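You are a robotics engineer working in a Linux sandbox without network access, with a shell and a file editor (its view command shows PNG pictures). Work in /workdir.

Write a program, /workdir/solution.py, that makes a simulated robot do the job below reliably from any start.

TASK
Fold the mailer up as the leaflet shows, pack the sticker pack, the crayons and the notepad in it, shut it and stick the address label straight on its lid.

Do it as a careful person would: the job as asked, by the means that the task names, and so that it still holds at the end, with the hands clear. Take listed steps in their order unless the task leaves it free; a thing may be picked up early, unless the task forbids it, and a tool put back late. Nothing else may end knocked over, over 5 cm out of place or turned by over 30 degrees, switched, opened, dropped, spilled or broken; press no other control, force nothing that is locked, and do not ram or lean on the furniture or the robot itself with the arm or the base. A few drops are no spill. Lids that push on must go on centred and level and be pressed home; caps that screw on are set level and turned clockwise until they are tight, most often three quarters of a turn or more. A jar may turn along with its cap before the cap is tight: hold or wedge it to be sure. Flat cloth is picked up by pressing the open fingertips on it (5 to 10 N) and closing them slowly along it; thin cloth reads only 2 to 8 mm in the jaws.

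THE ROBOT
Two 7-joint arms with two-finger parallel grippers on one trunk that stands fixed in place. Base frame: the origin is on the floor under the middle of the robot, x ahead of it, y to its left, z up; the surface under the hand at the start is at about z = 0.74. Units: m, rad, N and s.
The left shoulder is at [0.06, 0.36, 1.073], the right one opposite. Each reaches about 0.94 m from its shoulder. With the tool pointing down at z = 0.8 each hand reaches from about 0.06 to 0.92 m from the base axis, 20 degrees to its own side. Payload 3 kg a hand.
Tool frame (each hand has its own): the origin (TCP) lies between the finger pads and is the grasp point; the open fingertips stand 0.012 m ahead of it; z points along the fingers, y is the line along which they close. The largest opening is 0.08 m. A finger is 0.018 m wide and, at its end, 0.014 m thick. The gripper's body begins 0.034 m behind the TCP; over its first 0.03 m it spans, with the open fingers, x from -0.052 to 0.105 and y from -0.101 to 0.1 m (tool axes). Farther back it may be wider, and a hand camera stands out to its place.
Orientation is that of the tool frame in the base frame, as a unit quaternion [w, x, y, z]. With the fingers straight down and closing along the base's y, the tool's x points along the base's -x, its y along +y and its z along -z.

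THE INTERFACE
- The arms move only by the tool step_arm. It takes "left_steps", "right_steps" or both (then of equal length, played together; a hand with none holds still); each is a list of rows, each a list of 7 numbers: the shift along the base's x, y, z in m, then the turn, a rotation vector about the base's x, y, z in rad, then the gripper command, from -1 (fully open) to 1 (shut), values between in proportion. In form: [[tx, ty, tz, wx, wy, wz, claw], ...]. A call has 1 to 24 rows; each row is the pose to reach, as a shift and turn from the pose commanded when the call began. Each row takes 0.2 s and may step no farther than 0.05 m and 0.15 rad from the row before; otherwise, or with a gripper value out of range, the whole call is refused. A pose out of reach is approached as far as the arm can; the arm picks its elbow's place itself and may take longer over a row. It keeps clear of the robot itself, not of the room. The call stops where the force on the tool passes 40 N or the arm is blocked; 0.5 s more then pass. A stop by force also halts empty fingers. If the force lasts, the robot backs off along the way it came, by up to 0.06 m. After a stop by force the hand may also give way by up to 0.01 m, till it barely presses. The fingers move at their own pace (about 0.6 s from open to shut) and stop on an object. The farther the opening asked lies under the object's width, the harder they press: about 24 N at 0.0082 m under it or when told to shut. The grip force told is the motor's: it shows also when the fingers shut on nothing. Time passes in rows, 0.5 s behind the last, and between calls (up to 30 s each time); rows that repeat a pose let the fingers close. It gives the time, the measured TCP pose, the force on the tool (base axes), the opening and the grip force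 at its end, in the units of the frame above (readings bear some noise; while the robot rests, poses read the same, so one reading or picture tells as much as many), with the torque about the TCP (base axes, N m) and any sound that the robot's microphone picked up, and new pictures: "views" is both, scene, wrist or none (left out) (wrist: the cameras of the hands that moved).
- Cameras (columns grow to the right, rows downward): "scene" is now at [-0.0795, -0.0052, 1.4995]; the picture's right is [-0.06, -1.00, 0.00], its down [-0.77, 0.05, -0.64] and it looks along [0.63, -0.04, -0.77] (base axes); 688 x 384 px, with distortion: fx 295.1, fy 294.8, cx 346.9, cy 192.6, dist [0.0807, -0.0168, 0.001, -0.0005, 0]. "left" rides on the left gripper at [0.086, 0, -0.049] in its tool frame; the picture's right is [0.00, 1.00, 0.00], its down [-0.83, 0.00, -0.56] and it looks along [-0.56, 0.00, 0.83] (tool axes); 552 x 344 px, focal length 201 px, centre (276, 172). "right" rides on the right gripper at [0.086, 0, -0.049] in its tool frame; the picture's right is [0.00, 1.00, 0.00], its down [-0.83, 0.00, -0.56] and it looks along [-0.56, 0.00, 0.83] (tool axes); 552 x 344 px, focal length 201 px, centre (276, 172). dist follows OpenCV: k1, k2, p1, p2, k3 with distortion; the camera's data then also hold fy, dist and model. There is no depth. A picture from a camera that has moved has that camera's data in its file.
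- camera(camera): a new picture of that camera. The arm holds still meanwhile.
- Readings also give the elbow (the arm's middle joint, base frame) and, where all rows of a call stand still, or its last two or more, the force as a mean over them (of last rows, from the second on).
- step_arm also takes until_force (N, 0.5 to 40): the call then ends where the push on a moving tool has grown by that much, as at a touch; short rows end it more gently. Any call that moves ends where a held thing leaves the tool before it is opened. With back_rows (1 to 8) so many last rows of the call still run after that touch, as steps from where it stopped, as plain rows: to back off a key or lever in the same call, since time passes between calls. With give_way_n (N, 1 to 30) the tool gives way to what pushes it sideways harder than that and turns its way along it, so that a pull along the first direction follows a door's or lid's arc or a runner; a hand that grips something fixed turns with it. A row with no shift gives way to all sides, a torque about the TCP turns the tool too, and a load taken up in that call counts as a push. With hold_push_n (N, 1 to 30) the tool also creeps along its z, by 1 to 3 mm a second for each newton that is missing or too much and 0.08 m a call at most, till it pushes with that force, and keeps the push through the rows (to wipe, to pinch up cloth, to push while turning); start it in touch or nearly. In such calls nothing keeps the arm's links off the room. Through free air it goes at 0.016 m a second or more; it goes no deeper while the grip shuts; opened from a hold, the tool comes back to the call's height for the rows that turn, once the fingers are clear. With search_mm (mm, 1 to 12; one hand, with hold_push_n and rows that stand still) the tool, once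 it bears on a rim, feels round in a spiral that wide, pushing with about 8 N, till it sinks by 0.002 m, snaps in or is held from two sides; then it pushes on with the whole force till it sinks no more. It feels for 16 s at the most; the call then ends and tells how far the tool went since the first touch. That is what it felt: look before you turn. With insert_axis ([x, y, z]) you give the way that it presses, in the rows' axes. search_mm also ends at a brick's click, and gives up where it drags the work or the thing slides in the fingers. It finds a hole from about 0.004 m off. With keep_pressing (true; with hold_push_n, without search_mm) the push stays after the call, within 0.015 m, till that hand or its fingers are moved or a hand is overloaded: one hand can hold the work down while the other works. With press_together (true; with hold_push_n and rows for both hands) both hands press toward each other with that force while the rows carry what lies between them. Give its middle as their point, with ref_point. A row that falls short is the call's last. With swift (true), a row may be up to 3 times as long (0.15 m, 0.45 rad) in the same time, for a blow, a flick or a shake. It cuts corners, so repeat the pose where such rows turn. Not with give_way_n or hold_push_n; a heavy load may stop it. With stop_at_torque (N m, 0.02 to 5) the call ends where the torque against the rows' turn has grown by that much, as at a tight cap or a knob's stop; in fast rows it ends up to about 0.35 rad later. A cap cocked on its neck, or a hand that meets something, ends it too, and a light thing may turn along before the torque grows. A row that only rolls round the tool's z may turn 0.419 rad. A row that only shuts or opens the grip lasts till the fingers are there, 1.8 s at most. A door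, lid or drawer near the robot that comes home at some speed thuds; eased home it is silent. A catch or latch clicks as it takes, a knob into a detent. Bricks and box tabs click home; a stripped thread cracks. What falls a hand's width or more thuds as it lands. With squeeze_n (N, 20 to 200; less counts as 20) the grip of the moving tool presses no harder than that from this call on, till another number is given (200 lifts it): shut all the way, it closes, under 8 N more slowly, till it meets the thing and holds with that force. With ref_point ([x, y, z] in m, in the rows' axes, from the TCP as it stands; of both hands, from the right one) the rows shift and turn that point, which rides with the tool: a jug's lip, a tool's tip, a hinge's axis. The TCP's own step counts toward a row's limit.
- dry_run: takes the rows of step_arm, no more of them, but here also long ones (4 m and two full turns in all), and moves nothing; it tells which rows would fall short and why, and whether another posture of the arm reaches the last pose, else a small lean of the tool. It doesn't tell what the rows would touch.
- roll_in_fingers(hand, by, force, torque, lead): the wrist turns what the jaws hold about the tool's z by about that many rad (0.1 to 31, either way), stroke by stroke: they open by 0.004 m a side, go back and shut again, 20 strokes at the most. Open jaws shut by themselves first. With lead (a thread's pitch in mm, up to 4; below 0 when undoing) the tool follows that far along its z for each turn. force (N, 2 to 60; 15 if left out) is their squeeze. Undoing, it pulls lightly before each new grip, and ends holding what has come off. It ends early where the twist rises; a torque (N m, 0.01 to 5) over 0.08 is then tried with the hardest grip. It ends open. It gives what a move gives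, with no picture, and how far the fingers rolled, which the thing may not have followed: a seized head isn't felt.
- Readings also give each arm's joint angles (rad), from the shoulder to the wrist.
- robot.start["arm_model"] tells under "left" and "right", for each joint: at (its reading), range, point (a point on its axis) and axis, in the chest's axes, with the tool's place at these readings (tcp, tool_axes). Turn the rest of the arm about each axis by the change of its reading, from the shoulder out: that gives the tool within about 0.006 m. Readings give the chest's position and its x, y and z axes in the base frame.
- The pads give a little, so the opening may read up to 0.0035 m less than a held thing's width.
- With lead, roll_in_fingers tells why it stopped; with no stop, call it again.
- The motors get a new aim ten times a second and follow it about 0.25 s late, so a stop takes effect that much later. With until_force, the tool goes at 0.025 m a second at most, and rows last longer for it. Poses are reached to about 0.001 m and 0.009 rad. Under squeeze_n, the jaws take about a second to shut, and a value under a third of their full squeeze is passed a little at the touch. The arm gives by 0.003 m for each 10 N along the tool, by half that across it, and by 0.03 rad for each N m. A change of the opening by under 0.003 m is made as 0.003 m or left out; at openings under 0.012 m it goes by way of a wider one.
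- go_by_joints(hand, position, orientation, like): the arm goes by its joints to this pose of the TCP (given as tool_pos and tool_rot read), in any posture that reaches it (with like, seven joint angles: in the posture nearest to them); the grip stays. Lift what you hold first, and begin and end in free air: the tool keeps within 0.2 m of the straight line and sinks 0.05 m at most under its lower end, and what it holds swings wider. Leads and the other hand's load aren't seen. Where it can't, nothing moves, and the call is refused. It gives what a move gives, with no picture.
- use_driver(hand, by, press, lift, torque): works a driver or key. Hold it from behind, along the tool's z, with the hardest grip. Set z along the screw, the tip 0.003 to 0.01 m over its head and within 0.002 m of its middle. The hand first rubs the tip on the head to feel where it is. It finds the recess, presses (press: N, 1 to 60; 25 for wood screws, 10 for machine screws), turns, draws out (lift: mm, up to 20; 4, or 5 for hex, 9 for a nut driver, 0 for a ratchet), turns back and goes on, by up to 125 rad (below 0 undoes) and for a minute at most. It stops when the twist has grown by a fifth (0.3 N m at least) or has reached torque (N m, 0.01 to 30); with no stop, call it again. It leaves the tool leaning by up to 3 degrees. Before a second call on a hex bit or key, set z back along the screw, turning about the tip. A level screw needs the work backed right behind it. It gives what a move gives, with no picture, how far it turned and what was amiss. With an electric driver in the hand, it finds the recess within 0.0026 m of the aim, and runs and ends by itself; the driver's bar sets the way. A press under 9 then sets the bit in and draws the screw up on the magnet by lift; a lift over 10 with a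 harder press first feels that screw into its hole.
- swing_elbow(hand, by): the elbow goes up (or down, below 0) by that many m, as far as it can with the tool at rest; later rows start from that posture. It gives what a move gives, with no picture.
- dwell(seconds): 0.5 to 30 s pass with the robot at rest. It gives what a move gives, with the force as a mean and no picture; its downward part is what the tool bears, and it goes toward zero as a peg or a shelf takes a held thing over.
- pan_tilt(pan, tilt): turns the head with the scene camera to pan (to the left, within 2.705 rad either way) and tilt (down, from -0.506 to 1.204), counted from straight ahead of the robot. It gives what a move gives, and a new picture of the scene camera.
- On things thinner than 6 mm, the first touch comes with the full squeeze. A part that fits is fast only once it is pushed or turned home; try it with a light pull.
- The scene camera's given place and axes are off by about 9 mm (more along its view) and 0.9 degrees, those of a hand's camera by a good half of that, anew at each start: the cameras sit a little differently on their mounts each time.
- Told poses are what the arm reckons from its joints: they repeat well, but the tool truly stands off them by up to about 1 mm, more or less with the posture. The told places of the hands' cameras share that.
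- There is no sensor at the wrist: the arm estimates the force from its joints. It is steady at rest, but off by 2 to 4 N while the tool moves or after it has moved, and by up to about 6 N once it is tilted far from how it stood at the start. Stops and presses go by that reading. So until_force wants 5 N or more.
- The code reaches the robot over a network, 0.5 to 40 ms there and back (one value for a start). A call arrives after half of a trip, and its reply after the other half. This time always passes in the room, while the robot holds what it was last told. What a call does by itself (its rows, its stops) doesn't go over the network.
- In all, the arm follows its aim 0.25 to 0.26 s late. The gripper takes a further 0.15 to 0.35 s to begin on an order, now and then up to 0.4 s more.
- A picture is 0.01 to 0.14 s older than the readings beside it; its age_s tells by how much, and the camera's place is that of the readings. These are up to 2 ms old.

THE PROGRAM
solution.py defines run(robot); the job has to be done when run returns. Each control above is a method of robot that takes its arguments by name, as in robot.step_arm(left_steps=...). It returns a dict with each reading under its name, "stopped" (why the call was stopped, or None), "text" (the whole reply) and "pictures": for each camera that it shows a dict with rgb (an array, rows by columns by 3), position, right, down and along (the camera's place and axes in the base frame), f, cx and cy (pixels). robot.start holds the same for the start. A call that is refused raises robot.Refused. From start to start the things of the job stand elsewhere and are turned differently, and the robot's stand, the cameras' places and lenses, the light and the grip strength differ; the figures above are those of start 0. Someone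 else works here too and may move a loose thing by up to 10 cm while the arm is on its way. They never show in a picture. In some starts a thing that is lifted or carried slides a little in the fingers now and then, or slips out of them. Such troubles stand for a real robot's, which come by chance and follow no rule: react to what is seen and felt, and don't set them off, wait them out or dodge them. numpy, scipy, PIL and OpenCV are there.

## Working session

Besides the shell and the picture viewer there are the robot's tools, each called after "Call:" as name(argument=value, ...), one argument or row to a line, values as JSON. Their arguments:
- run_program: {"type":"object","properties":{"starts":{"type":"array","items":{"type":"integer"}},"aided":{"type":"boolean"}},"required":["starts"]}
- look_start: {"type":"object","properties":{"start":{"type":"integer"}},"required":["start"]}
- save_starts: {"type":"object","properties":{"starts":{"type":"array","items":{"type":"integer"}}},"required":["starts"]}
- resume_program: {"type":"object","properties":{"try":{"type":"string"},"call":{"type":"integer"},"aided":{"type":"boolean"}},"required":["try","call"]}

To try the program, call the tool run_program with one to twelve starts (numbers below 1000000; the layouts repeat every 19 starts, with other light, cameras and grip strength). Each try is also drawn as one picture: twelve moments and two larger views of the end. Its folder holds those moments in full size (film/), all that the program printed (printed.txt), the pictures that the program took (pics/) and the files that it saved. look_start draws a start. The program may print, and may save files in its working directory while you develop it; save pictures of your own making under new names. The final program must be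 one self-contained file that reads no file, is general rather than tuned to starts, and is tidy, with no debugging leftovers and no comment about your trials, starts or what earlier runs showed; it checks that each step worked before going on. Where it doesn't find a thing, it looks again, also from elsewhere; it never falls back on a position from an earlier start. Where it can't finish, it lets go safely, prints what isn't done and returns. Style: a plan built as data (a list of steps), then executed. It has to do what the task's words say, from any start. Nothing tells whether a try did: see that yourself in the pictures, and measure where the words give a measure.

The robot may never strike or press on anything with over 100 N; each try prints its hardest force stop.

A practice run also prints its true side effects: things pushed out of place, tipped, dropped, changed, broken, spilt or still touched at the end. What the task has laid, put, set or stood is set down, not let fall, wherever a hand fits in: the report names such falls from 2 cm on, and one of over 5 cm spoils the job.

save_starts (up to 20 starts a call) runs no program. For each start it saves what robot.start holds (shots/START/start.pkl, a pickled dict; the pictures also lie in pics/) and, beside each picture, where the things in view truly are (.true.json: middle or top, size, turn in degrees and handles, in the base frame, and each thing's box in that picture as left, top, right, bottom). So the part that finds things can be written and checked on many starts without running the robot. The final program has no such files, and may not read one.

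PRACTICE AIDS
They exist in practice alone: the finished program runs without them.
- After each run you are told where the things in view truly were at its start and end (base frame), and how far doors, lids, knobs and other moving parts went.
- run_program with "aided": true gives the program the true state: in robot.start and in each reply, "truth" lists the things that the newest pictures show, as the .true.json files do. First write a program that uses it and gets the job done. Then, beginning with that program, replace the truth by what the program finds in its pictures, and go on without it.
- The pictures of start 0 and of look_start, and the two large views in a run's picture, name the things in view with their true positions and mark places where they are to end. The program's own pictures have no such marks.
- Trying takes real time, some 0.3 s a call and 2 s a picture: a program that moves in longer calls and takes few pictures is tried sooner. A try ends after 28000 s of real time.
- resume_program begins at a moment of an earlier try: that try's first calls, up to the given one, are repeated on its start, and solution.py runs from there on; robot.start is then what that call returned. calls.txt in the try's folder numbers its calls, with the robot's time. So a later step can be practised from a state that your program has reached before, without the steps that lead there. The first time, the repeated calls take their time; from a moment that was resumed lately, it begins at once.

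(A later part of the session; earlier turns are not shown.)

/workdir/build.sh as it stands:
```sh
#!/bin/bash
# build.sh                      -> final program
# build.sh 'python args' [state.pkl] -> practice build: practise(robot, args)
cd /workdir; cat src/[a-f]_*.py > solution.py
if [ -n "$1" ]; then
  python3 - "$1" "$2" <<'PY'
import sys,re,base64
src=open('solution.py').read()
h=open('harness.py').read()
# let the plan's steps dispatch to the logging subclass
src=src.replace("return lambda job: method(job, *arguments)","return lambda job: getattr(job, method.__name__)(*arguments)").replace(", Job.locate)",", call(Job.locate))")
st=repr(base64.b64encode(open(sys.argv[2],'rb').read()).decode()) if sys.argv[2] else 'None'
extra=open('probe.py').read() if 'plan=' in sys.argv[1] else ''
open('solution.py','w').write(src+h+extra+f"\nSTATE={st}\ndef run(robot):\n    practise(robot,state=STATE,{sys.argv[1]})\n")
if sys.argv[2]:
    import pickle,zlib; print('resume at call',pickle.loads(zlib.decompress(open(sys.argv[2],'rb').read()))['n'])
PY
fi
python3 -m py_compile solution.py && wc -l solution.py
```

Call:
resume_program(
  try="070_start52",
  call=418,
  aided=true,
)

```text
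start 52: the program ran to its end; ended at 680 s after 89 calls; force stops 1, the hardest at 45 N; side effects: none; picture: runs/075_start52/film.png
truly, at the start (base frame, m): mailer middle [0.426, -0.086, 0.741], turned -104.0 degrees; sticker pack middle [0.486, 0.302, 0.752], turned 119.0 degrees; mailer inside top [0.43, -0.087, 0.743], turned -104.0 degrees; crayons middle [0.417, 0.265, 0.753], turned 120.0 degrees; notepad middle [0.557, 0.341, 0.752], turned 117.0 degrees; address label middle [0.556, -0.342, 0.815], turned -84.0 degrees; order tray middle [0.485, 0.302, 0.745], turned 119.0 degrees; mailer back wall middle [0.512, -0.107, 0.741], turned to -0.0 degrees (shut 90.0, open 0.0); mailer lid middle [0.595, -0.128, 0.741], turned to -0.0 degrees (shut 90.0, open 0.0); mailer right back ear middle [0.481, -0.224, 0.741], turned to 0.0 degrees (shut 90.0, open 0.0); mailer right lid wing middle [0.571, -0.233, 0.741], turned to 0.0 degrees (shut 90.0, open 0.0); mailer right outer wall middle [0.395, -0.21, 0.741], turned to -0.0 degrees (shut 90.0, open 0.0); mailer left back ear middle [0.539, 0.011, 0.741], turned to 0.0 degrees (shut 90.0, open 0.0); mailer left inner wall middle [0.472, 0.1, 0.741], turned to 0.0 degrees (shut 90.0, open 0.0); mailer left lid wing middle [0.622, -0.023, 0.741], turned to 0.0 degrees (shut 90.0, open 0.0); mailer right wall top middle [0.388, -0.241, 0.741], turned to 0.0 degrees (shut 90.0, open 0.0)
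truly, at the end (base frame, m): mailer middle [0.461, -0.024, 0.741], turned -86.0 degrees; sticker pack middle [0.464, -0.066, 0.751], turned -175.0 degrees; crayons middle [0.456, 0.018, 0.752], turned -176.0 degrees; notepad middle [0.464, -0.066, 0.768], turned -175.0 degrees; address label middle [0.556, -0.342, 0.815], turned -84.0 degrees; order tray middle [0.532, 0.315, 0.745], turned 131.0 degrees; label feeder middle [0.597, -0.338, 0.777], turned -84.0 degrees; mailer left lid wing middle [0.454, 0.063, 0.82], turned to 88.4 degrees (shut 90.0, open 0.0); mailer right lid wing middle [0.466, -0.112, 0.82], turned to 88.6 degrees (shut 90.0, open 0.0); mailer left wall top middle [0.455, 0.07, 0.8], turned to 89.1 degrees (shut 90.0, open 0.0); mailer right wall top middle [0.468, -0.119, 0.8], turned to 89.2 degrees (shut 90.0, open 0.0); mailer left outer wall middle [0.454, 0.074, 0.771], turned to 89.5 degrees (shut 90.0, open 0.0); mailer right outer wall middle [0.468, -0.123, 0.771], turned to 89.5 degrees (shut 90.0, open 0.0); mailer left inner wall middle [0.455, 0.067, 0.771], turned to 90.2 degrees (shut 90.0, open 0.0); mailer right inner wall middle [0.467, -0.116, 0.771], turned to 90.1 degrees (shut 90.0, open 0.0); mailer tuck flap middle [0.406, -0.028, 0.866], turned to 53.9 degrees (shut 90.0, open 0.0)
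truly, parts that move: mailer back wall turns from 90 (shut) to 0 (open) degrees: -0 at the start, -0 to 91.3 on the way, 91.3 at the end; mailer lid turns from 90 (shut) to 0 (open) degrees: -0 at the start, -8.3 to 86.3 on the way, 49.1 at the end; mailer right back ear turns from 90 (shut) to 0 (open) degrees: 0 at the start, 0 to 0 on the way, 0 at the end; mailer right lid wing turns from 90 (shut) to 0 (open) degrees: 0 at the start, 0 to 88.8 on the way, 88.6 at the end; mailer right outer wall turns from 90 (shut) to 0 (open) degrees: -0 at the start, -0 to 89.5 on the way, 89.5 at the end; mailer left back ear turns from 90 (shut) to 0 (open) degrees: 0 at the start, 0 to 0 on the way, 0 at the end; mailer left inner wall turns from 90 (shut) to 0 (open) degrees: 0 at the start, 0 to 90.2 on the way, 90.2 at the end; mailer left lid wing turns from 90 (shut) to 0 (open) degrees: 0 at the start, 0 to 88.8 on the way, 88.4 at the end
shut the lid: a move was stopped: stopped in row 7 (left hand): the force on the tool passed its limit at 45 N (the readings are from after the stop); the commanded pose is now the measured one
shut the lid: the tuck flap stands at only 54 degrees
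```

```bash
cd /workdir && cat runs/075*/log.txt | cut -c1-230
```

```text
== 0 shut the lid (call 418, t=0)
   clamped o61.1 g1 bw92 L9 TF107 hinge 45,34 edge 65,-13 th 156 M-1,3,1
   40 o61.4 g2 bw92 L38 TF109 hinge 42,37 edge 64,-9 th 155 M0,1,1
   72 o80.0 g0 bw82 L66 TF96 hinge 47,44 edge 79,4 th 141 M-0,-18,9
460 t=638  l -41,-34,79 F -1,-5,10 o80.0 | r 328,-57,200 F 1,-0,-4 o80.0 stopped in row 7 (left hand): the force on the tool passed its limit at 45 N (the readings 
  TROUBLE a move was stopped: stopped in row 7 (left hand): the force on the tool passed its limit at 45 N (the readings are from after the stop); the commanded pose is now the measured one
  #474 t=651 at 0.453,-0.025,4 [0.89] TF:62 L:35 BW:91 || M[0,2,1 y-0.3 t0] cray[-42,-2,12 y-89 t0] LIWn=90 LLW=88 LOW=90 LWT=89 RFE=90 RIWn=90 RLW=88 ROW=90 RWT=89 note[40,0,28 y-89 t0] stic[39,0,11 y-89 t0]
== 0 shut the lid (call 474, t=651, AGAIN)
   in o80.0 g0 bw92 L45 TF61 hinge 26,12 edge 71,-12 th 119 M0,2,1
   (78, 64, 80.0) o80.0 g0 bw91 L44 TF61 hinge 33,15 edge 75,-15 th 125 M0,1,1
   (66, 62, 80.0) o80.0 g0 bw91 L44 TF61 hinge 43,21 edge 86,-7 th 123 M0,1,1
   (62, 59, 78) o80.0 g0 bw91 L44 TF69 hinge 46,25 edge 86,-7 th 129 M0,1,1
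   (58, 56, 76) o76.2 g0 bw91 L46 TF78 hinge 47,28 edge 83,-9 th 136 M-1,3,1
   (58, 51, 68) o68.6 g1 bw91 L49 TF82 hinge 43,27 edge 77,-12 th 139 M1,7,1
   (58, 46, 61) o60.9 g1 bw91 L52 TF86 hinge 38,25 edge 70,-15 th 141 M1,12,1
   56 o60.8 g0 bw92 L62 TF82 hinge 36,22 edge 71,-15 th 136 M1,16,1
   72 o60.9 g1 bw91 L74 TF66 hinge 39,17 edge 78,-17 th 131 M1,16,1
  #507 t=680 at 0.459,-0.025,4 [0.94] TF:54 L:49 BW:91 || M[-1,2,1 y0.1 t0] cray[-42,-2,12 y-90 t0] LIWn=90 LLW=88 LOW=90 LWT=89 RIWn=90 RLW=89 ROW=90 RWT=89 TF=54 note[42,0,28 y-89 t0] stic[42,0,11 y-89 t0]
  TROUBLE the tuck flap stands at only 54 degrees
END call 507 t=680 ['shut the lid']
```

```bash
cd /workdir && ./build.sh "soft=False,tries=3"
```

```text
1707 solution.py
```

Call:
run_program(
  starts=[57,58,59,62,63,64,68,70,71,73,74,75],
  aided=true,
)

```text
start 57: the program ran to its end; ended at 762 s after 552 calls; force stops 0; side effects: none; picture: runs/076_start57/film.png
truly, at the start (base frame, m): mailer middle [0.471, -0.108, 0.741], turned -103.0 degrees; sticker pack middle [0.639, 0.254, 0.752], turned -17.0 degrees; mailer inside top [0.475, -0.109, 0.743], turned -103.0 degrees; crayons middle [0.662, 0.33, 0.753], turned -15.0 degrees; notepad middle [0.616, 0.176, 0.752], turned -18.0 degrees; address label middle [0.531, -0.438, 0.815], turned -89.0 degrees; mailer right back ear middle [0.527, -0.246, 0.741], turned to 0.0 degrees (shut 90.0, open 0.0); mailer right lid wing middle [0.617, -0.255, 0.741], turned to 0.0 degrees (shut 90.0, open 0.0); mailer back wall middle [0.557, -0.129, 0.741], turned to -0.0 degrees (shut 90.0, open 0.0); order tray middle [0.64, 0.255, 0.745], turned -17.0 degrees; mailer lid middle [0.641, -0.149, 0.741], turned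 to -0.0 degrees (shut 90.0, open 0.0); mailer right outer wall middle [0.441, -0.232, 0.741], turned to -0.0 degrees (shut 90.0, open 0.0); label feeder middle [0.572, -0.438, 0.777], turned -89.0 degrees; mailer right wall top middle [0.434, -0.264, 0.741], turned to 0.0 degrees (shut 90.0, open 0.0); mailer right inner wall middle [0.426, -0.295, 0.741], turned to 0.0 degrees (shut 90.0, open 0.0); mailer tuck flap middle [0.721, -0.168, 0.741], turned to -0.0 degrees (shut 90.0, open 0.0)
truly, at the end (base frame, m): address label middle [0.475, -0.03, 0.799], turned -89.0 degrees; label feeder middle [0.574, -0.437, 0.777], turned -89.0 degrees; mailer left wall top middle [0.47, 0.083, 0.8], turned to 88.6 degrees (shut 90.0, open 0.0); mailer right wall top middle [0.473, -0.108, 0.8], turned to 88.0 degrees (shut 90.0, open 0.0); mailer left outer wall middle [0.47, 0.086, 0.771], turned to 89.5 degrees (shut 90.0, open 0.0); mailer right outer wall middle [0.473, -0.111, 0.771], turned to 89.5 degrees (shut 90.0, open 0.0); mailer left inner wall middle [0.47, 0.079, 0.771], turned to 90.6 degrees (shut 90.0, open 0.0); mailer right inner wall middle [0.473, -0.104, 0.771], turned to 91.3 degrees (shut 90.0, open 0.0); order tray middle [0.64, 0.255, 0.745], turned -17.0 degrees; mailer lid middle [0.472, -0.012, 0.797], turned to 91.5 degrees (shut 90.0, open 0.0); mailer front wall middle [0.412, -0.013, 0.77], turned to 89.4 degrees (shut 90.0, open 0.0)
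truly, parts that move: mailer right back ear turns from 90 (shut) to 0 (open) degrees: 0 at the start, -1 to 159.3 on the way, 89.5 at the end; mailer right lid wing turns from 90 (shut) to 0 (open) degrees: 0 at the start, -9.7 to 170 on the way, 91.9 at the end; mailer back wall turns from 90 (shut) to 0 (open) degrees: -0 at the start, -0.6 to 141.3 on the way, 90.8 at the end; mailer lid turns from 90 (shut) to 0 (open) degrees: -0 at the start, -7.9 to 91.5 on the way, 91.5 at the end; mailer right outer wall turns from 90 (shut) to 0 (open) degrees: -0 at the start, -0 to 90.4 on the way, 89.5 at the end; mailer right wall top turns from 90 (shut) to 0 (open) degrees: 0 at the start, 0 to 99.3 on the way, 88 at the end; mailer right inner wall turns from 90 (shut) to 0 (open) degrees: 0 at the start, -0.1 to 109.5 on the way, 91.3 at the end; mailer tuck flap turns from 90 (shut) to 0 (open) degrees: -0 at the start, -0.1 to 118.2 on the way, 88 at the end

start 58: the program ran to its end; ended at 762 s after 568 calls; force stops 0; side effects: none; picture: runs/076_start58/film.png
truly, at the start (base frame, m): mailer middle [0.597, -0.021, 0.741], turned -78.0 degrees; sticker pack middle [0.699, 0.448, 0.752], turned 62.0 degrees; mailer inside top [0.601, -0.02, 0.743], turned -78.0 degrees; crayons middle [0.629, 0.486, 0.753], turned 63.0 degrees; notepad middle [0.77, 0.41, 0.752], turned 60.0 degrees; address label middle [0.704, -0.296, 0.815], turned -95.0 degrees; mailer right front ear middle [0.538, -0.158, 0.741], turned to -0.0 degrees (shut 90.0, open 0.0); mailer right outer wall middle [0.624, -0.146, 0.741], turned to -0.0 degrees (shut 90.0, open 0.0); mailer right wall top middle [0.631, -0.177, 0.741], turned to 0.0 degrees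 (shut 90.0, open 0.0); mailer right inner wall middle [0.638, -0.208, 0.741], turned to 0.0 degrees (shut 90.0, open 0.0); mailer front wall middle [0.512, -0.04, 0.741], turned to 0.0 degrees (shut 90.0, open 0.0); mailer right back ear middle [0.708, -0.121, 0.741], turned to 0.0 degrees (shut 90.0, open 0.0); mailer back wall middle [0.684, -0.002, 0.741], turned to -0.0 degrees (shut 90.0, open 0.0); label feeder middle [0.745, -0.3, 0.777], turned -95.0 degrees; order tray middle [0.698, 0.449, 0.745], turned 62.0 degrees; mailer right lid wing middle [0.792, -0.09, 0.741], turned to 0.0 degrees (shut 90.0, open 0.0)
truly, at the end (base frame, m): address label middle [0.51, -0.033, 0.799], turned -91.0 degrees; mailer left wall top middle [0.509, 0.081, 0.8], turned to 87.8 degrees (shut 90.0, open 0.0); mailer right wall top middle [0.508, -0.109, 0.8], turned to 88.9 degrees (shut 90.0, open 0.0); mailer left outer wall middle [0.509, 0.084, 0.771], turned to 89.5 degrees (shut 90.0, open 0.0); mailer right outer wall middle [0.508, -0.113, 0.771], turned to 89.5 degrees (shut 90.0, open 0.0); mailer left inner wall middle [0.509, 0.077, 0.771], turned to 91.5 degrees (shut 90.0, open 0.0); mailer right inner wall middle [0.508, -0.106, 0.771], turned to 90.3 degrees (shut 90.0, open 0.0); label feeder middle [0.747, -0.3, 0.777], turned -95.0 degrees; order tray middle [0.697, 0.449, 0.745], turned 62.0 degrees; mailer lid middle [0.51, -0.014, 0.797], turned to 91.5 degrees (shut 90.0, open 0.0); mailer front wall middle [0.45, -0.014, 0.77], turned to 89.6 degrees (shut 90.0, open 0.0)
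truly, parts that move: mailer right front ear turns from 90 (shut) to 0 (open) degrees: -0 at the start, -0.4 to 152.3 on the way, 89.5 at the end; mailer right outer wall turns from 90 (shut) to 0 (open) degrees: -0 at the start, -0.2 to 90.4 on the way, 89.5 at the end; mailer right wall top turns from 90 (shut) to 0 (open) degrees: 0 at the start, -0.3 to 99 on the way, 88.9 at the end; mailer right inner wall turns from 90 (shut) to 0 (open) degrees: 0 at the start, 0 to 106.7 on the way, 90.3 at the end; mailer front wall turns from 90 (shut) to 0 (open) degrees: 0 at the start, -3.5 to 134.3 on the way, 89.6 at the end; mailer right back ear turns from 90 (shut) to 0 (open) degrees: 0 at the start, -11.8 to 157.1 on the way, 89.5 at the end; mailer back wall turns from 90 (shut) to 0 (open) degrees: -0 at the start, -0.5 to 141.6 on the way, 90.8 at the end; mailer right lid wing turns from 90 (shut) to 0 (open) degrees: 0 at the start, -1.4 to 169.4 on the way, 89.1 at the end

start 59: the program ran to its end; ended at 735 s after 541 calls; force stops 0; side effects: none; picture: runs/076_start59/film.png
truly, at the start (base frame, m): mailer middle [0.464, 0.003, 0.741], turned -77.0 degrees; sticker pack middle [0.5, 0.374, 0.752], turned 149.0 degrees; mailer inside top [0.467, 0.004, 0.743], turned -77.0 degrees; crayons middle [0.459, 0.306, 0.753], turned 151.0 degrees; notepad middle [0.541, 0.443, 0.752], turned 147.0 degrees; address label middle [0.512, -0.332, 0.815], turned -104.0 degrees; order tray middle [0.499, 0.373, 0.745], turned 149.0 degrees; mailer right wall top middle [0.5, -0.152, 0.741], turned to 0.0 degrees (shut 90.0, open 0.0); mailer right outer wall middle [0.492, -0.121, 0.741], turned to -0.0 degrees (shut 90.0, open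 0.0); mailer right back ear middle [0.575, -0.095, 0.741], turned to 0.0 degrees (shut 90.0, open 0.0); mailer right inner wall middle [0.507, -0.183, 0.741], turned to 0.0 degrees (shut 90.0, open 0.0); mailer right front ear middle [0.406, -0.134, 0.741], turned to -0.0 degrees (shut 90.0, open 0.0); mailer right lid wing middle [0.659, -0.062, 0.741], turned to 0.0 degrees (shut 90.0, open 0.0); mailer back wall middle [0.549, 0.023, 0.741], turned to -0.0 degrees (shut 90.0, open 0.0); label feeder middle [0.552, -0.342, 0.777], turned -104.0 degrees; mailer front wall middle [0.378, -0.016, 0.741], turned to 0.0 degrees (shut 90.0, open 0.0)
truly, at the end (base frame, m): mailer middle [0.489, -0.005, 0.741], turned -90.0 degrees; sticker pack middle [0.49, -0.047, 0.751], turned -179.0 degrees; crayons middle [0.488, 0.038, 0.752], turned -180.0 degrees; notepad middle [0.49, -0.045, 0.768], turned -180.0 degrees; address label middle [0.512, -0.332, 0.815], turned -104.0 degrees; label feeder middle [0.552, -0.342, 0.777], turned -104.0 degrees; order tray middle [0.5, 0.382, 0.745], turned 150.0 degrees; mailer right lid wing middle [0.486, -0.092, 0.817], turned to 88.6 degrees (shut 90.0, open 0.0); mailer left lid wing middle [0.487, 0.083, 0.817], turned to 88.1 degrees (shut 90.0, open 0.0); mailer right wall top middle [0.489, -0.1, 0.8], turned to 88.6 degrees (shut 90.0, open 0.0); mailer left wall top middle [0.489, 0.091, 0.8], turned to 88.4 degrees (shut 90.0, open 0.0); mailer right outer wall middle [0.489, -0.103, 0.771], turned to 89.5 degrees (shut 90.0, open 0.0); mailer left outer wall middle [0.489, 0.094, 0.771], turned to 89.5 degrees (shut 90.0, open 0.0); mailer right inner wall middle [0.489, -0.096, 0.771], turned to 90.7 degrees (shut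 90.0, open 0.0); mailer left inner wall middle [0.489, 0.087, 0.771], turned to 90.9 degrees (shut 90.0, open 0.0); mailer tuck flap middle [0.429, -0.004, 0.862], turned to 48.9 degrees (shut 90.0, open 0.0)
truly, parts that move: mailer right wall top turns from 90 (shut) to 0 (open) degrees: 0 at the start, -0.4 to 99 on the way, 88.6 at the end; mailer right outer wall turns from 90 (shut) to 0 (open) degrees: -0 at the start, -0.3 to 90.4 on the way, 89.5 at the end; mailer right back ear turns from 90 (shut) to 0 (open) degrees: 0 at the start, -12.2 to 156.4 on the way, 89.5 at the end; mailer right inner wall turns from 90 (shut) to 0 (open) degrees: 0 at the start, -0.1 to 110 on the way, 90.7 at the end; mailer right front ear turns from 90 (shut) to 0 (open) degrees: -0 at the start, -0.1 to 150.1 on the way, 89.5 at the end; mailer right lid wing turns from 90 (shut) to 0 (open) degrees: 0 at the start, -8.8 to 168 on the way, 88.6 at the end; mailer back wall turns from 90 (shut) to 0 (open) degrees: -0 at the start, -1.7 to 141.8 on the way, 91.3 at the end; mailer front wall turns from 90 (shut) to 0 (open) degrees: 0 at the start, -4.6 to 133.7 on the way, 91 at the end
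shut the lid: the tuck flap stands at only 55 degrees
shut the lid: the tuck flap stands at only 50 degrees
shut the lid: the tuck flap stands at only 48 degrees

start 62: the program ran to its end; ended at 68 s after 62 calls; force stops 0; side effects: none; picture: runs/076_start62/film.png
truly, at the start (base frame, m): mailer middle [0.436, -0.17, 0.741], turned -72.0 degrees; sticker pack middle [0.489, 0.199, 0.752], turned -135.0 degrees; mailer inside top [0.44, -0.168, 0.743], turned -72.0 degrees; crayons middle [0.544, 0.143, 0.753], turned -134.0 degrees; notepad middle [0.432, 0.257, 0.752], turned -137.0 degrees; address label middle [0.475, -0.448, 0.815], turned -114.0 degrees; mailer right wall top middle [0.487, -0.321, 0.741], turned to 0.0 degrees (shut 90.0, open 0.0); mailer right outer wall middle [0.476, -0.291, 0.741], turned to -0.0 degrees (shut 90.0, open 0.0); mailer right back ear middle [0.557, -0.257, 0.741], turned to 0.0 degrees (shut 90.0, open 0.0); mailer right inner wall middle [0.497, -0.351, 0.741], turned to 0.0 degrees (shut 90.0, open 0.0); label feeder middle [0.513, -0.465, 0.777], turned -114.0 degrees; order tray middle [0.489, 0.199, 0.745], turned -135.0 degrees; mailer right front ear middle [0.392, -0.312, 0.741], turned to -0.0 degrees (shut 90.0, open 0.0); mailer right lid wing middle [0.637, -0.217, 0.741], turned to 0.0 degrees (shut 90.0, open 0.0); mailer back wall middle [0.52, -0.142, 0.741], turned to -0.0 degrees (shut 90.0, open 0.0); mailer lid middle [0.602, -0.114, 0.741], turned to -0.0 degrees (shut 90.0, open 0.0)
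truly, at the end (base frame, m): mailer middle [0.436, -0.17, 0.741], turned -72.0 degrees; sticker pack middle [0.489, 0.199, 0.752], turned -135.0 degrees; mailer inside top [0.44, -0.168, 0.743], turned -72.0 degrees; crayons middle [0.544, 0.143, 0.753], turned -134.0 degrees; notepad middle [0.432, 0.257, 0.752], turned -137.0 degrees; address label middle [0.475, -0.448, 0.815], turned -114.0 degrees; mailer left back ear middle [0.48, -0.027, 0.741], turned to 0.0 degrees (shut 90.0, open 0.0); mailer right outer wall middle [0.476, -0.291, 0.741], turned to -0.0 degrees (shut 90.0, open 0.0); mailer right wall top middle [0.487, -0.321, 0.741], turned to 0.0 degrees (shut 90.0, open 0.0); mailer right inner wall middle [0.497, -0.351, 0.741], turned to 0.0 degrees (shut 90.0, open 0.0); mailer left outer wall middle [0.396, -0.049, 0.741], turned to -0.0 degrees (shut 90.0, open 0.0); mailer right front ear middle [0.392, -0.312, 0.741], turned to -0.0 degrees (shut 90.0, open 0.0); mailer left wall top middle [0.385, -0.018, 0.741], turned to 0.0 degrees (shut 90.0, open 0.0); mailer left inner wall middle [0.375, 0.012, 0.741], turned to 0.0 degrees (shut 90.0, open 0.0); mailer right back ear middle [0.557, -0.257, 0.741], turned to 0.0 degrees (shut 90.0, open 0.0); mailer left lid wing middle [0.568, -0.011, 0.741], turned to 0.0 degrees (shut 90.0, open 0.0)
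truly, parts that move: mailer right wall top turns from 90 (shut) to 0 (open) degrees: 0 at the start, 0 to 0 on the way, 0 at the end; mailer right outer wall turns from 90 (shut) to 0 (open) degrees: -0 at the start, -0 to -0 on the way, -0 at the end; mailer right back ear turns from 90 (shut) to 0 (open) degrees: 0 at the start, 0 to 0 on the way, 0 at the end; mailer right inner wall turns from 90 (shut) to 0 (open) degrees: 0 at the start, 0 to 0 on the way, 0 at the end; mailer right front ear turns from 90 (shut) to 0 (open) degrees: -0 at the start, -0 to -0 on the way, -0 at the end; mailer right lid wing turns from 90 (shut) to 0 (open) degrees: 0 at the start, 0 to 0 on the way, 0 at the end; mailer back wall turns from 90 (shut) to 0 (open) degrees: -0 at the start, -0 to -0 on the way, -0 at the end; mailer lid turns from 90 (shut) to 0 (open) degrees: -0 at the start, -0 to -0 on the way, -0 at the end
find the things on the table: the blank and the table's edge are not clearly seen
find the things on the table: the blank and the table's edge are not clearly seen
find the things on the table: the blank and the table's edge are not clearly seen

start 63: the program ran to its end; ended at 767 s after 574 calls; force stops 0; side effects: none; picture: runs/076_start63/film.png
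truly, at the start (base frame, m): mailer middle [0.511, 0.018, 0.741], turned -114.0 degrees; sticker pack middle [0.68, 0.325, 0.752], turned -148.0 degrees; mailer inside top [0.515, 0.016, 0.743], turned -114.0 degrees; crayons middle [0.722, 0.258, 0.753], turned -146.0 degrees; notepad middle [0.636, 0.393, 0.752], turned -149.0 degrees; address label middle [0.583, -0.407, 0.815], turned -58.0 degrees; mailer right back ear middle [0.542, -0.128, 0.741], turned to 0.0 degrees (shut 90.0, open 0.0); mailer right outer wall middle [0.46, -0.099, 0.741], turned to -0.0 degrees (shut 90.0, open 0.0); mailer right wall top middle [0.447, -0.129, 0.741], turned to 0.0 degrees (shut 90.0, open 0.0); mailer right inner wall middle [0.435, -0.158, 0.741], turned to 0.0 degrees (shut 90.0, open 0.0); mailer back wall middle [0.592, -0.018, 0.741], turned to -0.0 degrees (shut 90.0, open 0.0); mailer right lid wing middle [0.629, -0.152, 0.741], turned to 0.0 degrees (shut 90.0, open 0.0); mailer right front ear middle [0.383, -0.058, 0.741], turned to -0.0 degrees (shut 90.0, open 0.0); mailer lid middle [0.671, -0.052, 0.741], turned to -0.0 degrees (shut 90.0, open 0.0); mailer front wall middle [0.431, 0.053, 0.741], turned to 0.0 degrees (shut 90.0, open 0.0); mailer left front ear middle [0.481, 0.164, 0.741], turned to -0.0 degrees (shut 90.0, open 0.0)
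truly, at the end (base frame, m): address label middle [0.475, -0.05, 0.799], turned -88.0 degrees; label feeder middle [0.619, -0.385, 0.777], turned -58.0 degrees; mailer right wall top middle [0.474, -0.128, 0.8], turned to 89.1 degrees (shut 90.0, open 0.0); mailer left wall top middle [0.47, 0.062, 0.8], turned to 88.1 degrees (shut 90.0, open 0.0); mailer right outer wall middle [0.474, -0.132, 0.771], turned to 89.5 degrees (shut 90.0, open 0.0); mailer left outer wall middle [0.47, 0.065, 0.771], turned to 89.5 degrees (shut 90.0, open 0.0); mailer right inner wall middle [0.474, -0.125, 0.771], turned to 90.2 degrees (shut 90.0, open 0.0); mailer left inner wall middle [0.47, 0.058, 0.771], turned to 91.2 degrees (shut 90.0, open 0.0); order tray middle [0.68, 0.324, 0.745], turned -148.0 degrees; mailer lid middle [0.473, -0.033, 0.797], turned to 91.5 degrees (shut 90.0, open 0.0); mailer front wall middle [0.413, -0.035, 0.77], turned to 89.3 degrees (shut 90.0, open 0.0)
truly, parts that move: mailer right back ear turns from 90 (shut) to 0 (open) degrees: 0 at the start, -1 to 157.6 on the way, 89.5 at the end; mailer right outer wall turns from 90 (shut) to 0 (open) degrees: -0 at the start, -0 to 90.4 on the way, 89.5 at the end; mailer right wall top turns from 90 (shut) to 0 (open) degrees: 0 at the start, 0 to 99.1 on the way, 89.1 at the end; mailer right inner wall turns from 90 (shut) to 0 (open) degrees: 0 at the start, 0 to 102 on the way, 90.2 at the end; mailer back wall turns from 90 (shut) to 0 (open) degrees: -0 at the start, -1.3 to 141.1 on the way, 90.8 at the end; mailer right lid wing turns from 90 (shut) to 0 (open) degrees: 0 at the start, -1.5 to 168.2 on the way, 88.9 at the end; mailer right front ear turns from 90 (shut) to 0 (open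) degrees: -0 at the start, -0 to 154.1 on the way, 89.5 at the end; mailer lid turns from 90 (shut) to 0 (open) degrees: -0 at the start, -7.7 to 91.5 on the way, 91.5 at the end
pack the notepad: the notepad is not between the fingers

start 64: the program ran to its end; ended at 312 s after 227 calls; force stops 0; side effects: mailer on the floor; picture: runs/076_start64/film.png
truly, at the start (base frame, m): mailer middle [0.511, -0.109, 0.741], turned -101.0 degrees; sticker pack middle [0.568, 0.203, 0.752], turned 77.0 degrees; mailer inside top [0.515, -0.109, 0.743], turned -101.0 degrees; crayons middle [0.491, 0.22, 0.753], turned 79.0 degrees; notepad middle [0.648, 0.185, 0.752], turned 76.0 degrees; address label middle [0.579, -0.402, 0.815], turned -101.0 degrees; order tray middle [0.567, 0.203, 0.745], turned 77.0 degrees; mailer left inner wall middle [0.548, 0.08, 0.741], turned to 0.0 degrees (shut 90.0, open 0.0); mailer left wall top middle [0.541, 0.048, 0.741], turned to 0.0 degrees (shut 90.0, open 0.0); mailer left outer wall middle [0.535, 0.017, 0.741], turned to -0.0 degrees (shut 90.0, open 0.0); mailer left front ear middle [0.449, 0.027, 0.741], turned to -0.0 degrees (shut 90.0, open 0.0); mailer left back ear middle [0.619, -0.006, 0.741], turned to 0.0 degrees (shut 90.0, open 0.0); mailer right outer wall middle [0.487, -0.234, 0.741], turned to -0.0 degrees (shut 90.0, open 0.0); mailer right wall top middle [0.481, -0.266, 0.741], turned to 0.0 degrees (shut 90.0, open 0.0); mailer right back ear middle [0.573, -0.244, 0.741], turned to 0.0 degrees (shut 90.0, open 0.0); mailer right front ear middle [0.403, -0.211, 0.741], turned to -0.0 degrees (shut 90.0, open 0.0)
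truly, at the end (base frame, m): mailer middle [0.394, 0.004, 0.059], turned -135.0 degrees; sticker pack middle [0.568, 0.203, 0.752], turned 77.0 degrees; mailer inside top [0.396, 0.003, 0.055], turned -135.0 degrees; crayons middle [0.491, 0.22, 0.753], turned 79.0 degrees; notepad middle [0.648, 0.185, 0.752], turned 76.0 degrees; address label middle [0.579, -0.402, 0.815], turned -101.0 degrees; order tray middle [0.567, 0.203, 0.745], turned 77.0 degrees; label feeder middle [0.619, -0.41, 0.777], turned -101.0 degrees
truly, parts that move: mailer left inner wall turns from 90 (shut) to 0 (open) degrees: 0 at the start, -0.2 to 0 on the way, -0.2 at the end; mailer left wall top turns from 90 (shut) to 0 (open) degrees: 0 at the start, 0 to 0.4 on the way, 0.4 at the end; mailer left outer wall turns from 90 (shut) to 0 (open) degrees: -0 at the start, -0 to 0.2 on the way, 0 at the end; mailer left front ear turns from 90 (shut) to 0 (open) degrees: -0 at the start, -0.1 to 0.1 on the way, -0.1 at the end; mailer left back ear turns from 90 (shut) to 0 (open) degrees: 0 at the start, -0.9 to 0 on the way, -0.9 at the end; mailer right outer wall turns from 90 (shut) to 0 (open) degrees: -0 at the start, -0.6 to 2.2 on the way, -0 at the end; mailer right wall top turns from 90 (shut) to 0 (open) degrees: 0 at the start, -0.7 to 0.6 on the way, -0.7 at the end; mailer right back ear turns from 90 (shut) to 0 (open) degrees: 0 at the start, -11.2 to 0.9 on the way, -0.9 at the end
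fold up the back wall: a move was stopped: it fell short
fold up the back wall: the mailer is not clearly seen
fold up the back wall: the mailer is not clearly seen

start 68: the program ran to its end; ended at 735 s after 542 calls; force stops 0; side effects: none; picture: runs/076_start68/film.png
truly, at the start (base frame, m): mailer middle [0.506, -0.071, 0.741], turned -89.0 degrees; sticker pack middle [0.72, 0.276, 0.752], turned -53.0 degrees; mailer inside top [0.51, -0.071, 0.743], turned -89.0 degrees; crayons middle [0.784, 0.323, 0.753], turned -52.0 degrees; notepad middle [0.656, 0.227, 0.752], turned -55.0 degrees; address label middle [0.579, -0.403, 0.815], turned -104.0 degrees; mailer right back ear middle [0.595, -0.191, 0.741], turned to 0.0 degrees (shut 90.0, open 0.0); mailer right outer wall middle [0.508, -0.199, 0.741], turned to -0.0 degrees (shut 90.0, open 0.0); mailer right wall top middle [0.509, -0.231, 0.741], turned to 0.0 degrees (shut 90.0, open 0.0); mailer right inner wall middle [0.509, -0.263, 0.741], turned to 0.0 degrees (shut 90.0, open 0.0); mailer right lid wing middle [0.683, -0.177, 0.741], turned to 0.0 degrees (shut 90.0, open 0.0); mailer left inner wall middle [0.503, 0.12, 0.741], turned to 0.0 degrees (shut 90.0, open 0.0); mailer back wall middle [0.594, -0.07, 0.741], turned to -0.0 degrees (shut 90.0, open 0.0); label feeder middle [0.619, -0.412, 0.777], turned -104.0 degrees; mailer right front ear middle [0.421, -0.194, 0.741], turned to -0.0 degrees (shut 90.0, open 0.0); mailer left wall top middle [0.503, 0.089, 0.741], turned to 0.0 degrees (shut 90.0, open 0.0)
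truly, at the end (base frame, m): mailer middle [0.478, -0.052, 0.741], turned -96.0 degrees; sticker pack middle [0.472, -0.092, 0.751], turned -6.0 degrees; crayons middle [0.48, -0.008, 0.752], turned -7.0 degrees; notepad middle [0.471, -0.095, 0.768], turned -6.0 degrees; address label middle [0.579, -0.403, 0.815], turned -104.0 degrees; label feeder middle [0.619, -0.412, 0.777], turned -104.0 degrees; mailer right lid wing middle [0.466, -0.139, 0.817], turned to 88.2 degrees (shut 90.0, open 0.0); mailer left lid wing middle [0.485, 0.035, 0.817], turned to 88.6 degrees (shut 90.0, open 0.0); mailer right wall top middle [0.467, -0.147, 0.8], turned to 88.1 degrees (shut 90.0, open 0.0); mailer left wall top middle [0.489, 0.043, 0.8], turned to 86.2 degrees (shut 90.0, open 0.0); mailer right outer wall middle [0.467, -0.15, 0.771], turned to 89.5 degrees (shut 90.0, open 0.0); mailer left outer wall middle [0.489, 0.046, 0.771], turned to 89.5 degrees (shut 90.0, open 0.0); mailer right inner wall middle [0.468, -0.143, 0.771], turned to 91.2 degrees (shut 90.0, open 0.0); mailer left inner wall middle [0.488, 0.039, 0.771], turned to 93.0 degrees (shut 90.0, open 0.0); mailer tuck flap middle [0.419, -0.045, 0.861], turned to 50.3 degrees (shut 90.0, open 0.0); mailer lid middle [0.489, -0.053, 0.833], turned to 52.5 degrees (shut 90.0, open 0.0)
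truly, parts that move: mailer right back ear turns from 90 (shut) to 0 (open) degrees: 0 at the start, -1.2 to 156.7 on the way, 89.5 at the end; mailer right outer wall turns from 90 (shut) to 0 (open) degrees: -0 at the start, -0.1 to 90.4 on the way, 89.5 at the end; mailer right wall top turns from 90 (shut) to 0 (open) degrees: 0 at the start, 0 to 99.1 on the way, 88.1 at the end; mailer right inner wall turns from 90 (shut) to 0 (open) degrees: 0 at the start, 0 to 108.6 on the way, 91.2 at the end; mailer right lid wing turns from 90 (shut) to 0 (open) degrees: 0 at the start, -11.3 to 166.8 on the way, 88.2 at the end; mailer left inner wall turns from 90 (shut) to 0 (open) degrees: 0 at the start, 0 to 111.4 on the way, 93 at the end; mailer back wall turns from 90 (shut) to 0 (open) degrees: -0 at the start, -0.7 to 141.5 on the way, 91.3 at the end; mailer right front ear turns from 90 (shut) to 0 (open) degrees: -0 at the start, -0 to 149.6 on the way, 89.5 at the end
shut the lid: the tuck flap stands at only 55 degrees
shut the lid: the tuck flap stands at only 52 degrees
shut the lid: the tuck flap stands at only 48 degrees

start 70: the program ran to its end; ended at 764 s after 582 calls; force stops 1, the hardest at 40 N; side effects: none; picture: runs/076_start70/film.png
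truly, at the start (base frame, m): mailer middle [0.581, -0.14, 0.741], turned -64.0 degrees; sticker pack middle [0.621, 0.253, 0.752], turned 58.0 degrees; mailer inside top [0.585, -0.138, 0.743], turned -64.0 degrees; crayons middle [0.554, 0.295, 0.753], turned 59.0 degrees; notepad middle [0.69, 0.21, 0.752], turned 56.0 degrees; address label middle [0.622, -0.469, 0.815], turned -74.0 degrees; mailer right front ear middle [0.556, -0.287, 0.741], turned to -0.0 degrees (shut 90.0, open 0.0); mailer right outer wall middle [0.637, -0.254, 0.741], turned to -0.0 degrees (shut 90.0, open 0.0); mailer front wall middle [0.502, -0.178, 0.741], turned to 0.0 degrees (shut 90.0, open 0.0); mailer right wall top middle [0.651, -0.284, 0.741], turned to 0.0 degrees (shut 90.0, open 0.0); mailer right inner wall middle [0.665, -0.312, 0.741], turned to 0.0 degrees (shut 90.0, open 0.0); mailer right back ear middle [0.712, -0.211, 0.741], turned to 0.0 degrees (shut 90.0, open 0.0); mailer back wall middle [0.66, -0.101, 0.741], turned to -0.0 degrees (shut 90.0, open 0.0); order tray middle [0.62, 0.254, 0.745], turned 58.0 degrees; mailer left front ear middle [0.45, -0.069, 0.741], turned to -0.0 degrees (shut 90.0, open 0.0); label feeder middle [0.662, -0.458, 0.777], turned -74.0 degrees
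truly, at the end (base frame, m): address label middle [0.47, -0.028, 0.799], turned -89.0 degrees; mailer left wall top middle [0.463, 0.086, 0.8], turned to 88.9 degrees (shut 90.0, open 0.0); mailer right wall top middle [0.466, -0.104, 0.8], turned to 89.7 degrees (shut 90.0, open 0.0); mailer left outer wall middle [0.463, 0.09, 0.771], turned to 89.5 degrees (shut 90.0, open 0.0); order tray middle [0.621, 0.253, 0.745], turned 58.0 degrees; mailer right outer wall middle [0.466, -0.107, 0.771], turned to 89.5 degrees (shut 90.0, open 0.0); mailer left inner wall middle [0.463, 0.083, 0.771], turned to 90.4 degrees (shut 90.0, open 0.0); mailer right inner wall middle [0.466, -0.1, 0.771], turned to 89.6 degrees (shut 90.0, open 0.0); label feeder middle [0.663, -0.458, 0.777], turned -74.0 degrees; mailer lid middle [0.465, -0.009, 0.797], turned to 91.5 degrees (shut 90.0, open 0.0); mailer front wall middle [0.405, -0.01, 0.77], turned to 89.3 degrees (shut 90.0, open 0.0)
truly, parts that move: mailer right front ear turns from 90 (shut) to 0 (open) degrees: -0 at the start, -0.2 to 150.8 on the way, 89.5 at the end; mailer right outer wall turns from 90 (shut) to 0 (open) degrees: -0 at the start, -0.1 to 90.4 on the way, 89.5 at the end; mailer front wall turns from 90 (shut) to 0 (open) degrees: 0 at the start, -4.1 to 134 on the way, 89.3 at the end; mailer right wall top turns from 90 (shut) to 0 (open) degrees: 0 at the start, 0 to 99.2 on the way, 89.7 at the end; mailer right inner wall turns from 90 (shut) to 0 (open) degrees: 0 at the start, -0.1 to 101.5 on the way, 89.6 at the end; mailer right back ear turns from 90 (shut) to 0 (open) degrees: 0 at the start, -1 to 156.7 on the way, 89.5 at the end; mailer back wall turns from 90 (shut) to 0 (open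) degrees: -0 at the start, -1.5 to 140.9 on the way, 90.8 at the end; mailer left front ear turns from 90 (shut) to 0 (open) degrees: -0 at the start, -0.1 to 152.5 on the way, 89.5 at the end

start 71: the program ran to its end; ended at 798 s after 601 calls; force stops 4, the hardest at 40 N; side effects: none; picture: runs/076_start71/film.png
truly, at the start (base frame, m): mailer middle [0.426, -0.086, 0.741], turned -104.0 degrees; sticker pack middle [0.486, 0.302, 0.752], turned 119.0 degrees; mailer inside top [0.43, -0.087, 0.743], turned -104.0 degrees; crayons middle [0.417, 0.265, 0.753], turned 120.0 degrees; notepad middle [0.557, 0.341, 0.752], turned 117.0 degrees; address label middle [0.556, -0.342, 0.815], turned -84.0 degrees; mailer right back ear middle [0.481, -0.224, 0.741], turned to 0.0 degrees (shut 90.0, open 0.0); mailer right outer wall middle [0.395, -0.21, 0.741], turned to -0.0 degrees (shut 90.0, open 0.0); mailer right wall top middle [0.388, -0.241, 0.741], turned to 0.0 degrees (shut 90.0, open 0.0); mailer right lid wing middle [0.571, -0.233, 0.741], turned to 0.0 degrees (shut 90.0, open 0.0); mailer back wall middle [0.512, -0.107, 0.741], turned to -0.0 degrees (shut 90.0, open 0.0); mailer right inner wall middle [0.38, -0.272, 0.741], turned to 0.0 degrees (shut 90.0, open 0.0); label feeder middle [0.597, -0.337, 0.777], turned -84.0 degrees; mailer lid middle [0.595, -0.128, 0.741], turned to -0.0 degrees (shut 90.0, open 0.0); mailer right front ear middle [0.313, -0.183, 0.741], turned to -0.0 degrees (shut 90.0, open 0.0); mailer front wall middle [0.341, -0.065, 0.741], turned to 0.0 degrees (shut 90.0, open 0.0)
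truly, at the end (base frame, m): address label middle [0.474, -0.043, 0.799], turned -88.0 degrees; order tray middle [0.526, 0.314, 0.745], turned 132.0 degrees; label feeder middle [0.599, -0.337, 0.777], turned -84.0 degrees; mailer right wall top middle [0.472, -0.12, 0.8], turned to 89.7 degrees (shut 90.0, open 0.0); mailer left wall top middle [0.47, 0.071, 0.8], turned to 85.6 degrees (shut 90.0, open 0.0); mailer right outer wall middle [0.472, -0.123, 0.771], turned to 89.5 degrees (shut 90.0, open 0.0); mailer left outer wall middle [0.47, 0.074, 0.771], turned to 89.5 degrees (shut 90.0, open 0.0); mailer right inner wall middle [0.472, -0.116, 0.771], turned to 89.6 degrees (shut 90.0, open 0.0); mailer left inner wall middle [0.47, 0.067, 0.772], turned to 93.7 degrees (shut 90.0, open 0.0); mailer lid middle [0.472, -0.025, 0.797], turned to 91.5 degrees (shut 90.0, open 0.0); mailer front wall middle [0.412, -0.025, 0.77], turned to 89.3 degrees (shut 90.0, open 0.0)
truly, parts that move: mailer right back ear turns from 90 (shut) to 0 (open) degrees: 0 at the start, -11.8 to 148.6 on the way, 89.5 at the end; mailer right outer wall turns from 90 (shut) to 0 (open) degrees: -0 at the start, -0.2 to 90.3 on the way, 89.5 at the end; mailer right wall top turns from 90 (shut) to 0 (open) degrees: 0 at the start, -0.5 to 99.2 on the way, 89.7 at the end; mailer right lid wing turns from 90 (shut) to 0 (open) degrees: 0 at the start, -10.3 to 169.2 on the way, 89.2 at the end; mailer back wall turns from 90 (shut) to 0 (open) degrees: -0 at the start, -1 to 141.6 on the way, 90.8 at the end; mailer right inner wall turns from 90 (shut) to 0 (open) degrees: 0 at the start, 0 to 107.6 on the way, 89.6 at the end; mailer lid turns from 90 (shut) to 0 (open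) degrees: -0 at the start, -8.1 to 91.5 on the way, 91.5 at the end; mailer right front ear turns from 90 (shut) to 0 (open) degrees: -0 at the start, -0 to 150.5 on the way, 89.5 at the end
roll the left side over the ears: a move was stopped: stopped in row 6 (right hand): the force on the tool passed its limit at 40 N (the readings are from after the stop); the commanded pose is now the measured one

start 73: the program ran to its end; ended at 227 s after 183 calls; force stops 1, the hardest at 40 N; side effects: mailer front is still touched; mailer right front ear is still touched; mailer left front ear is still touched; picture: runs/076_start73/film.png
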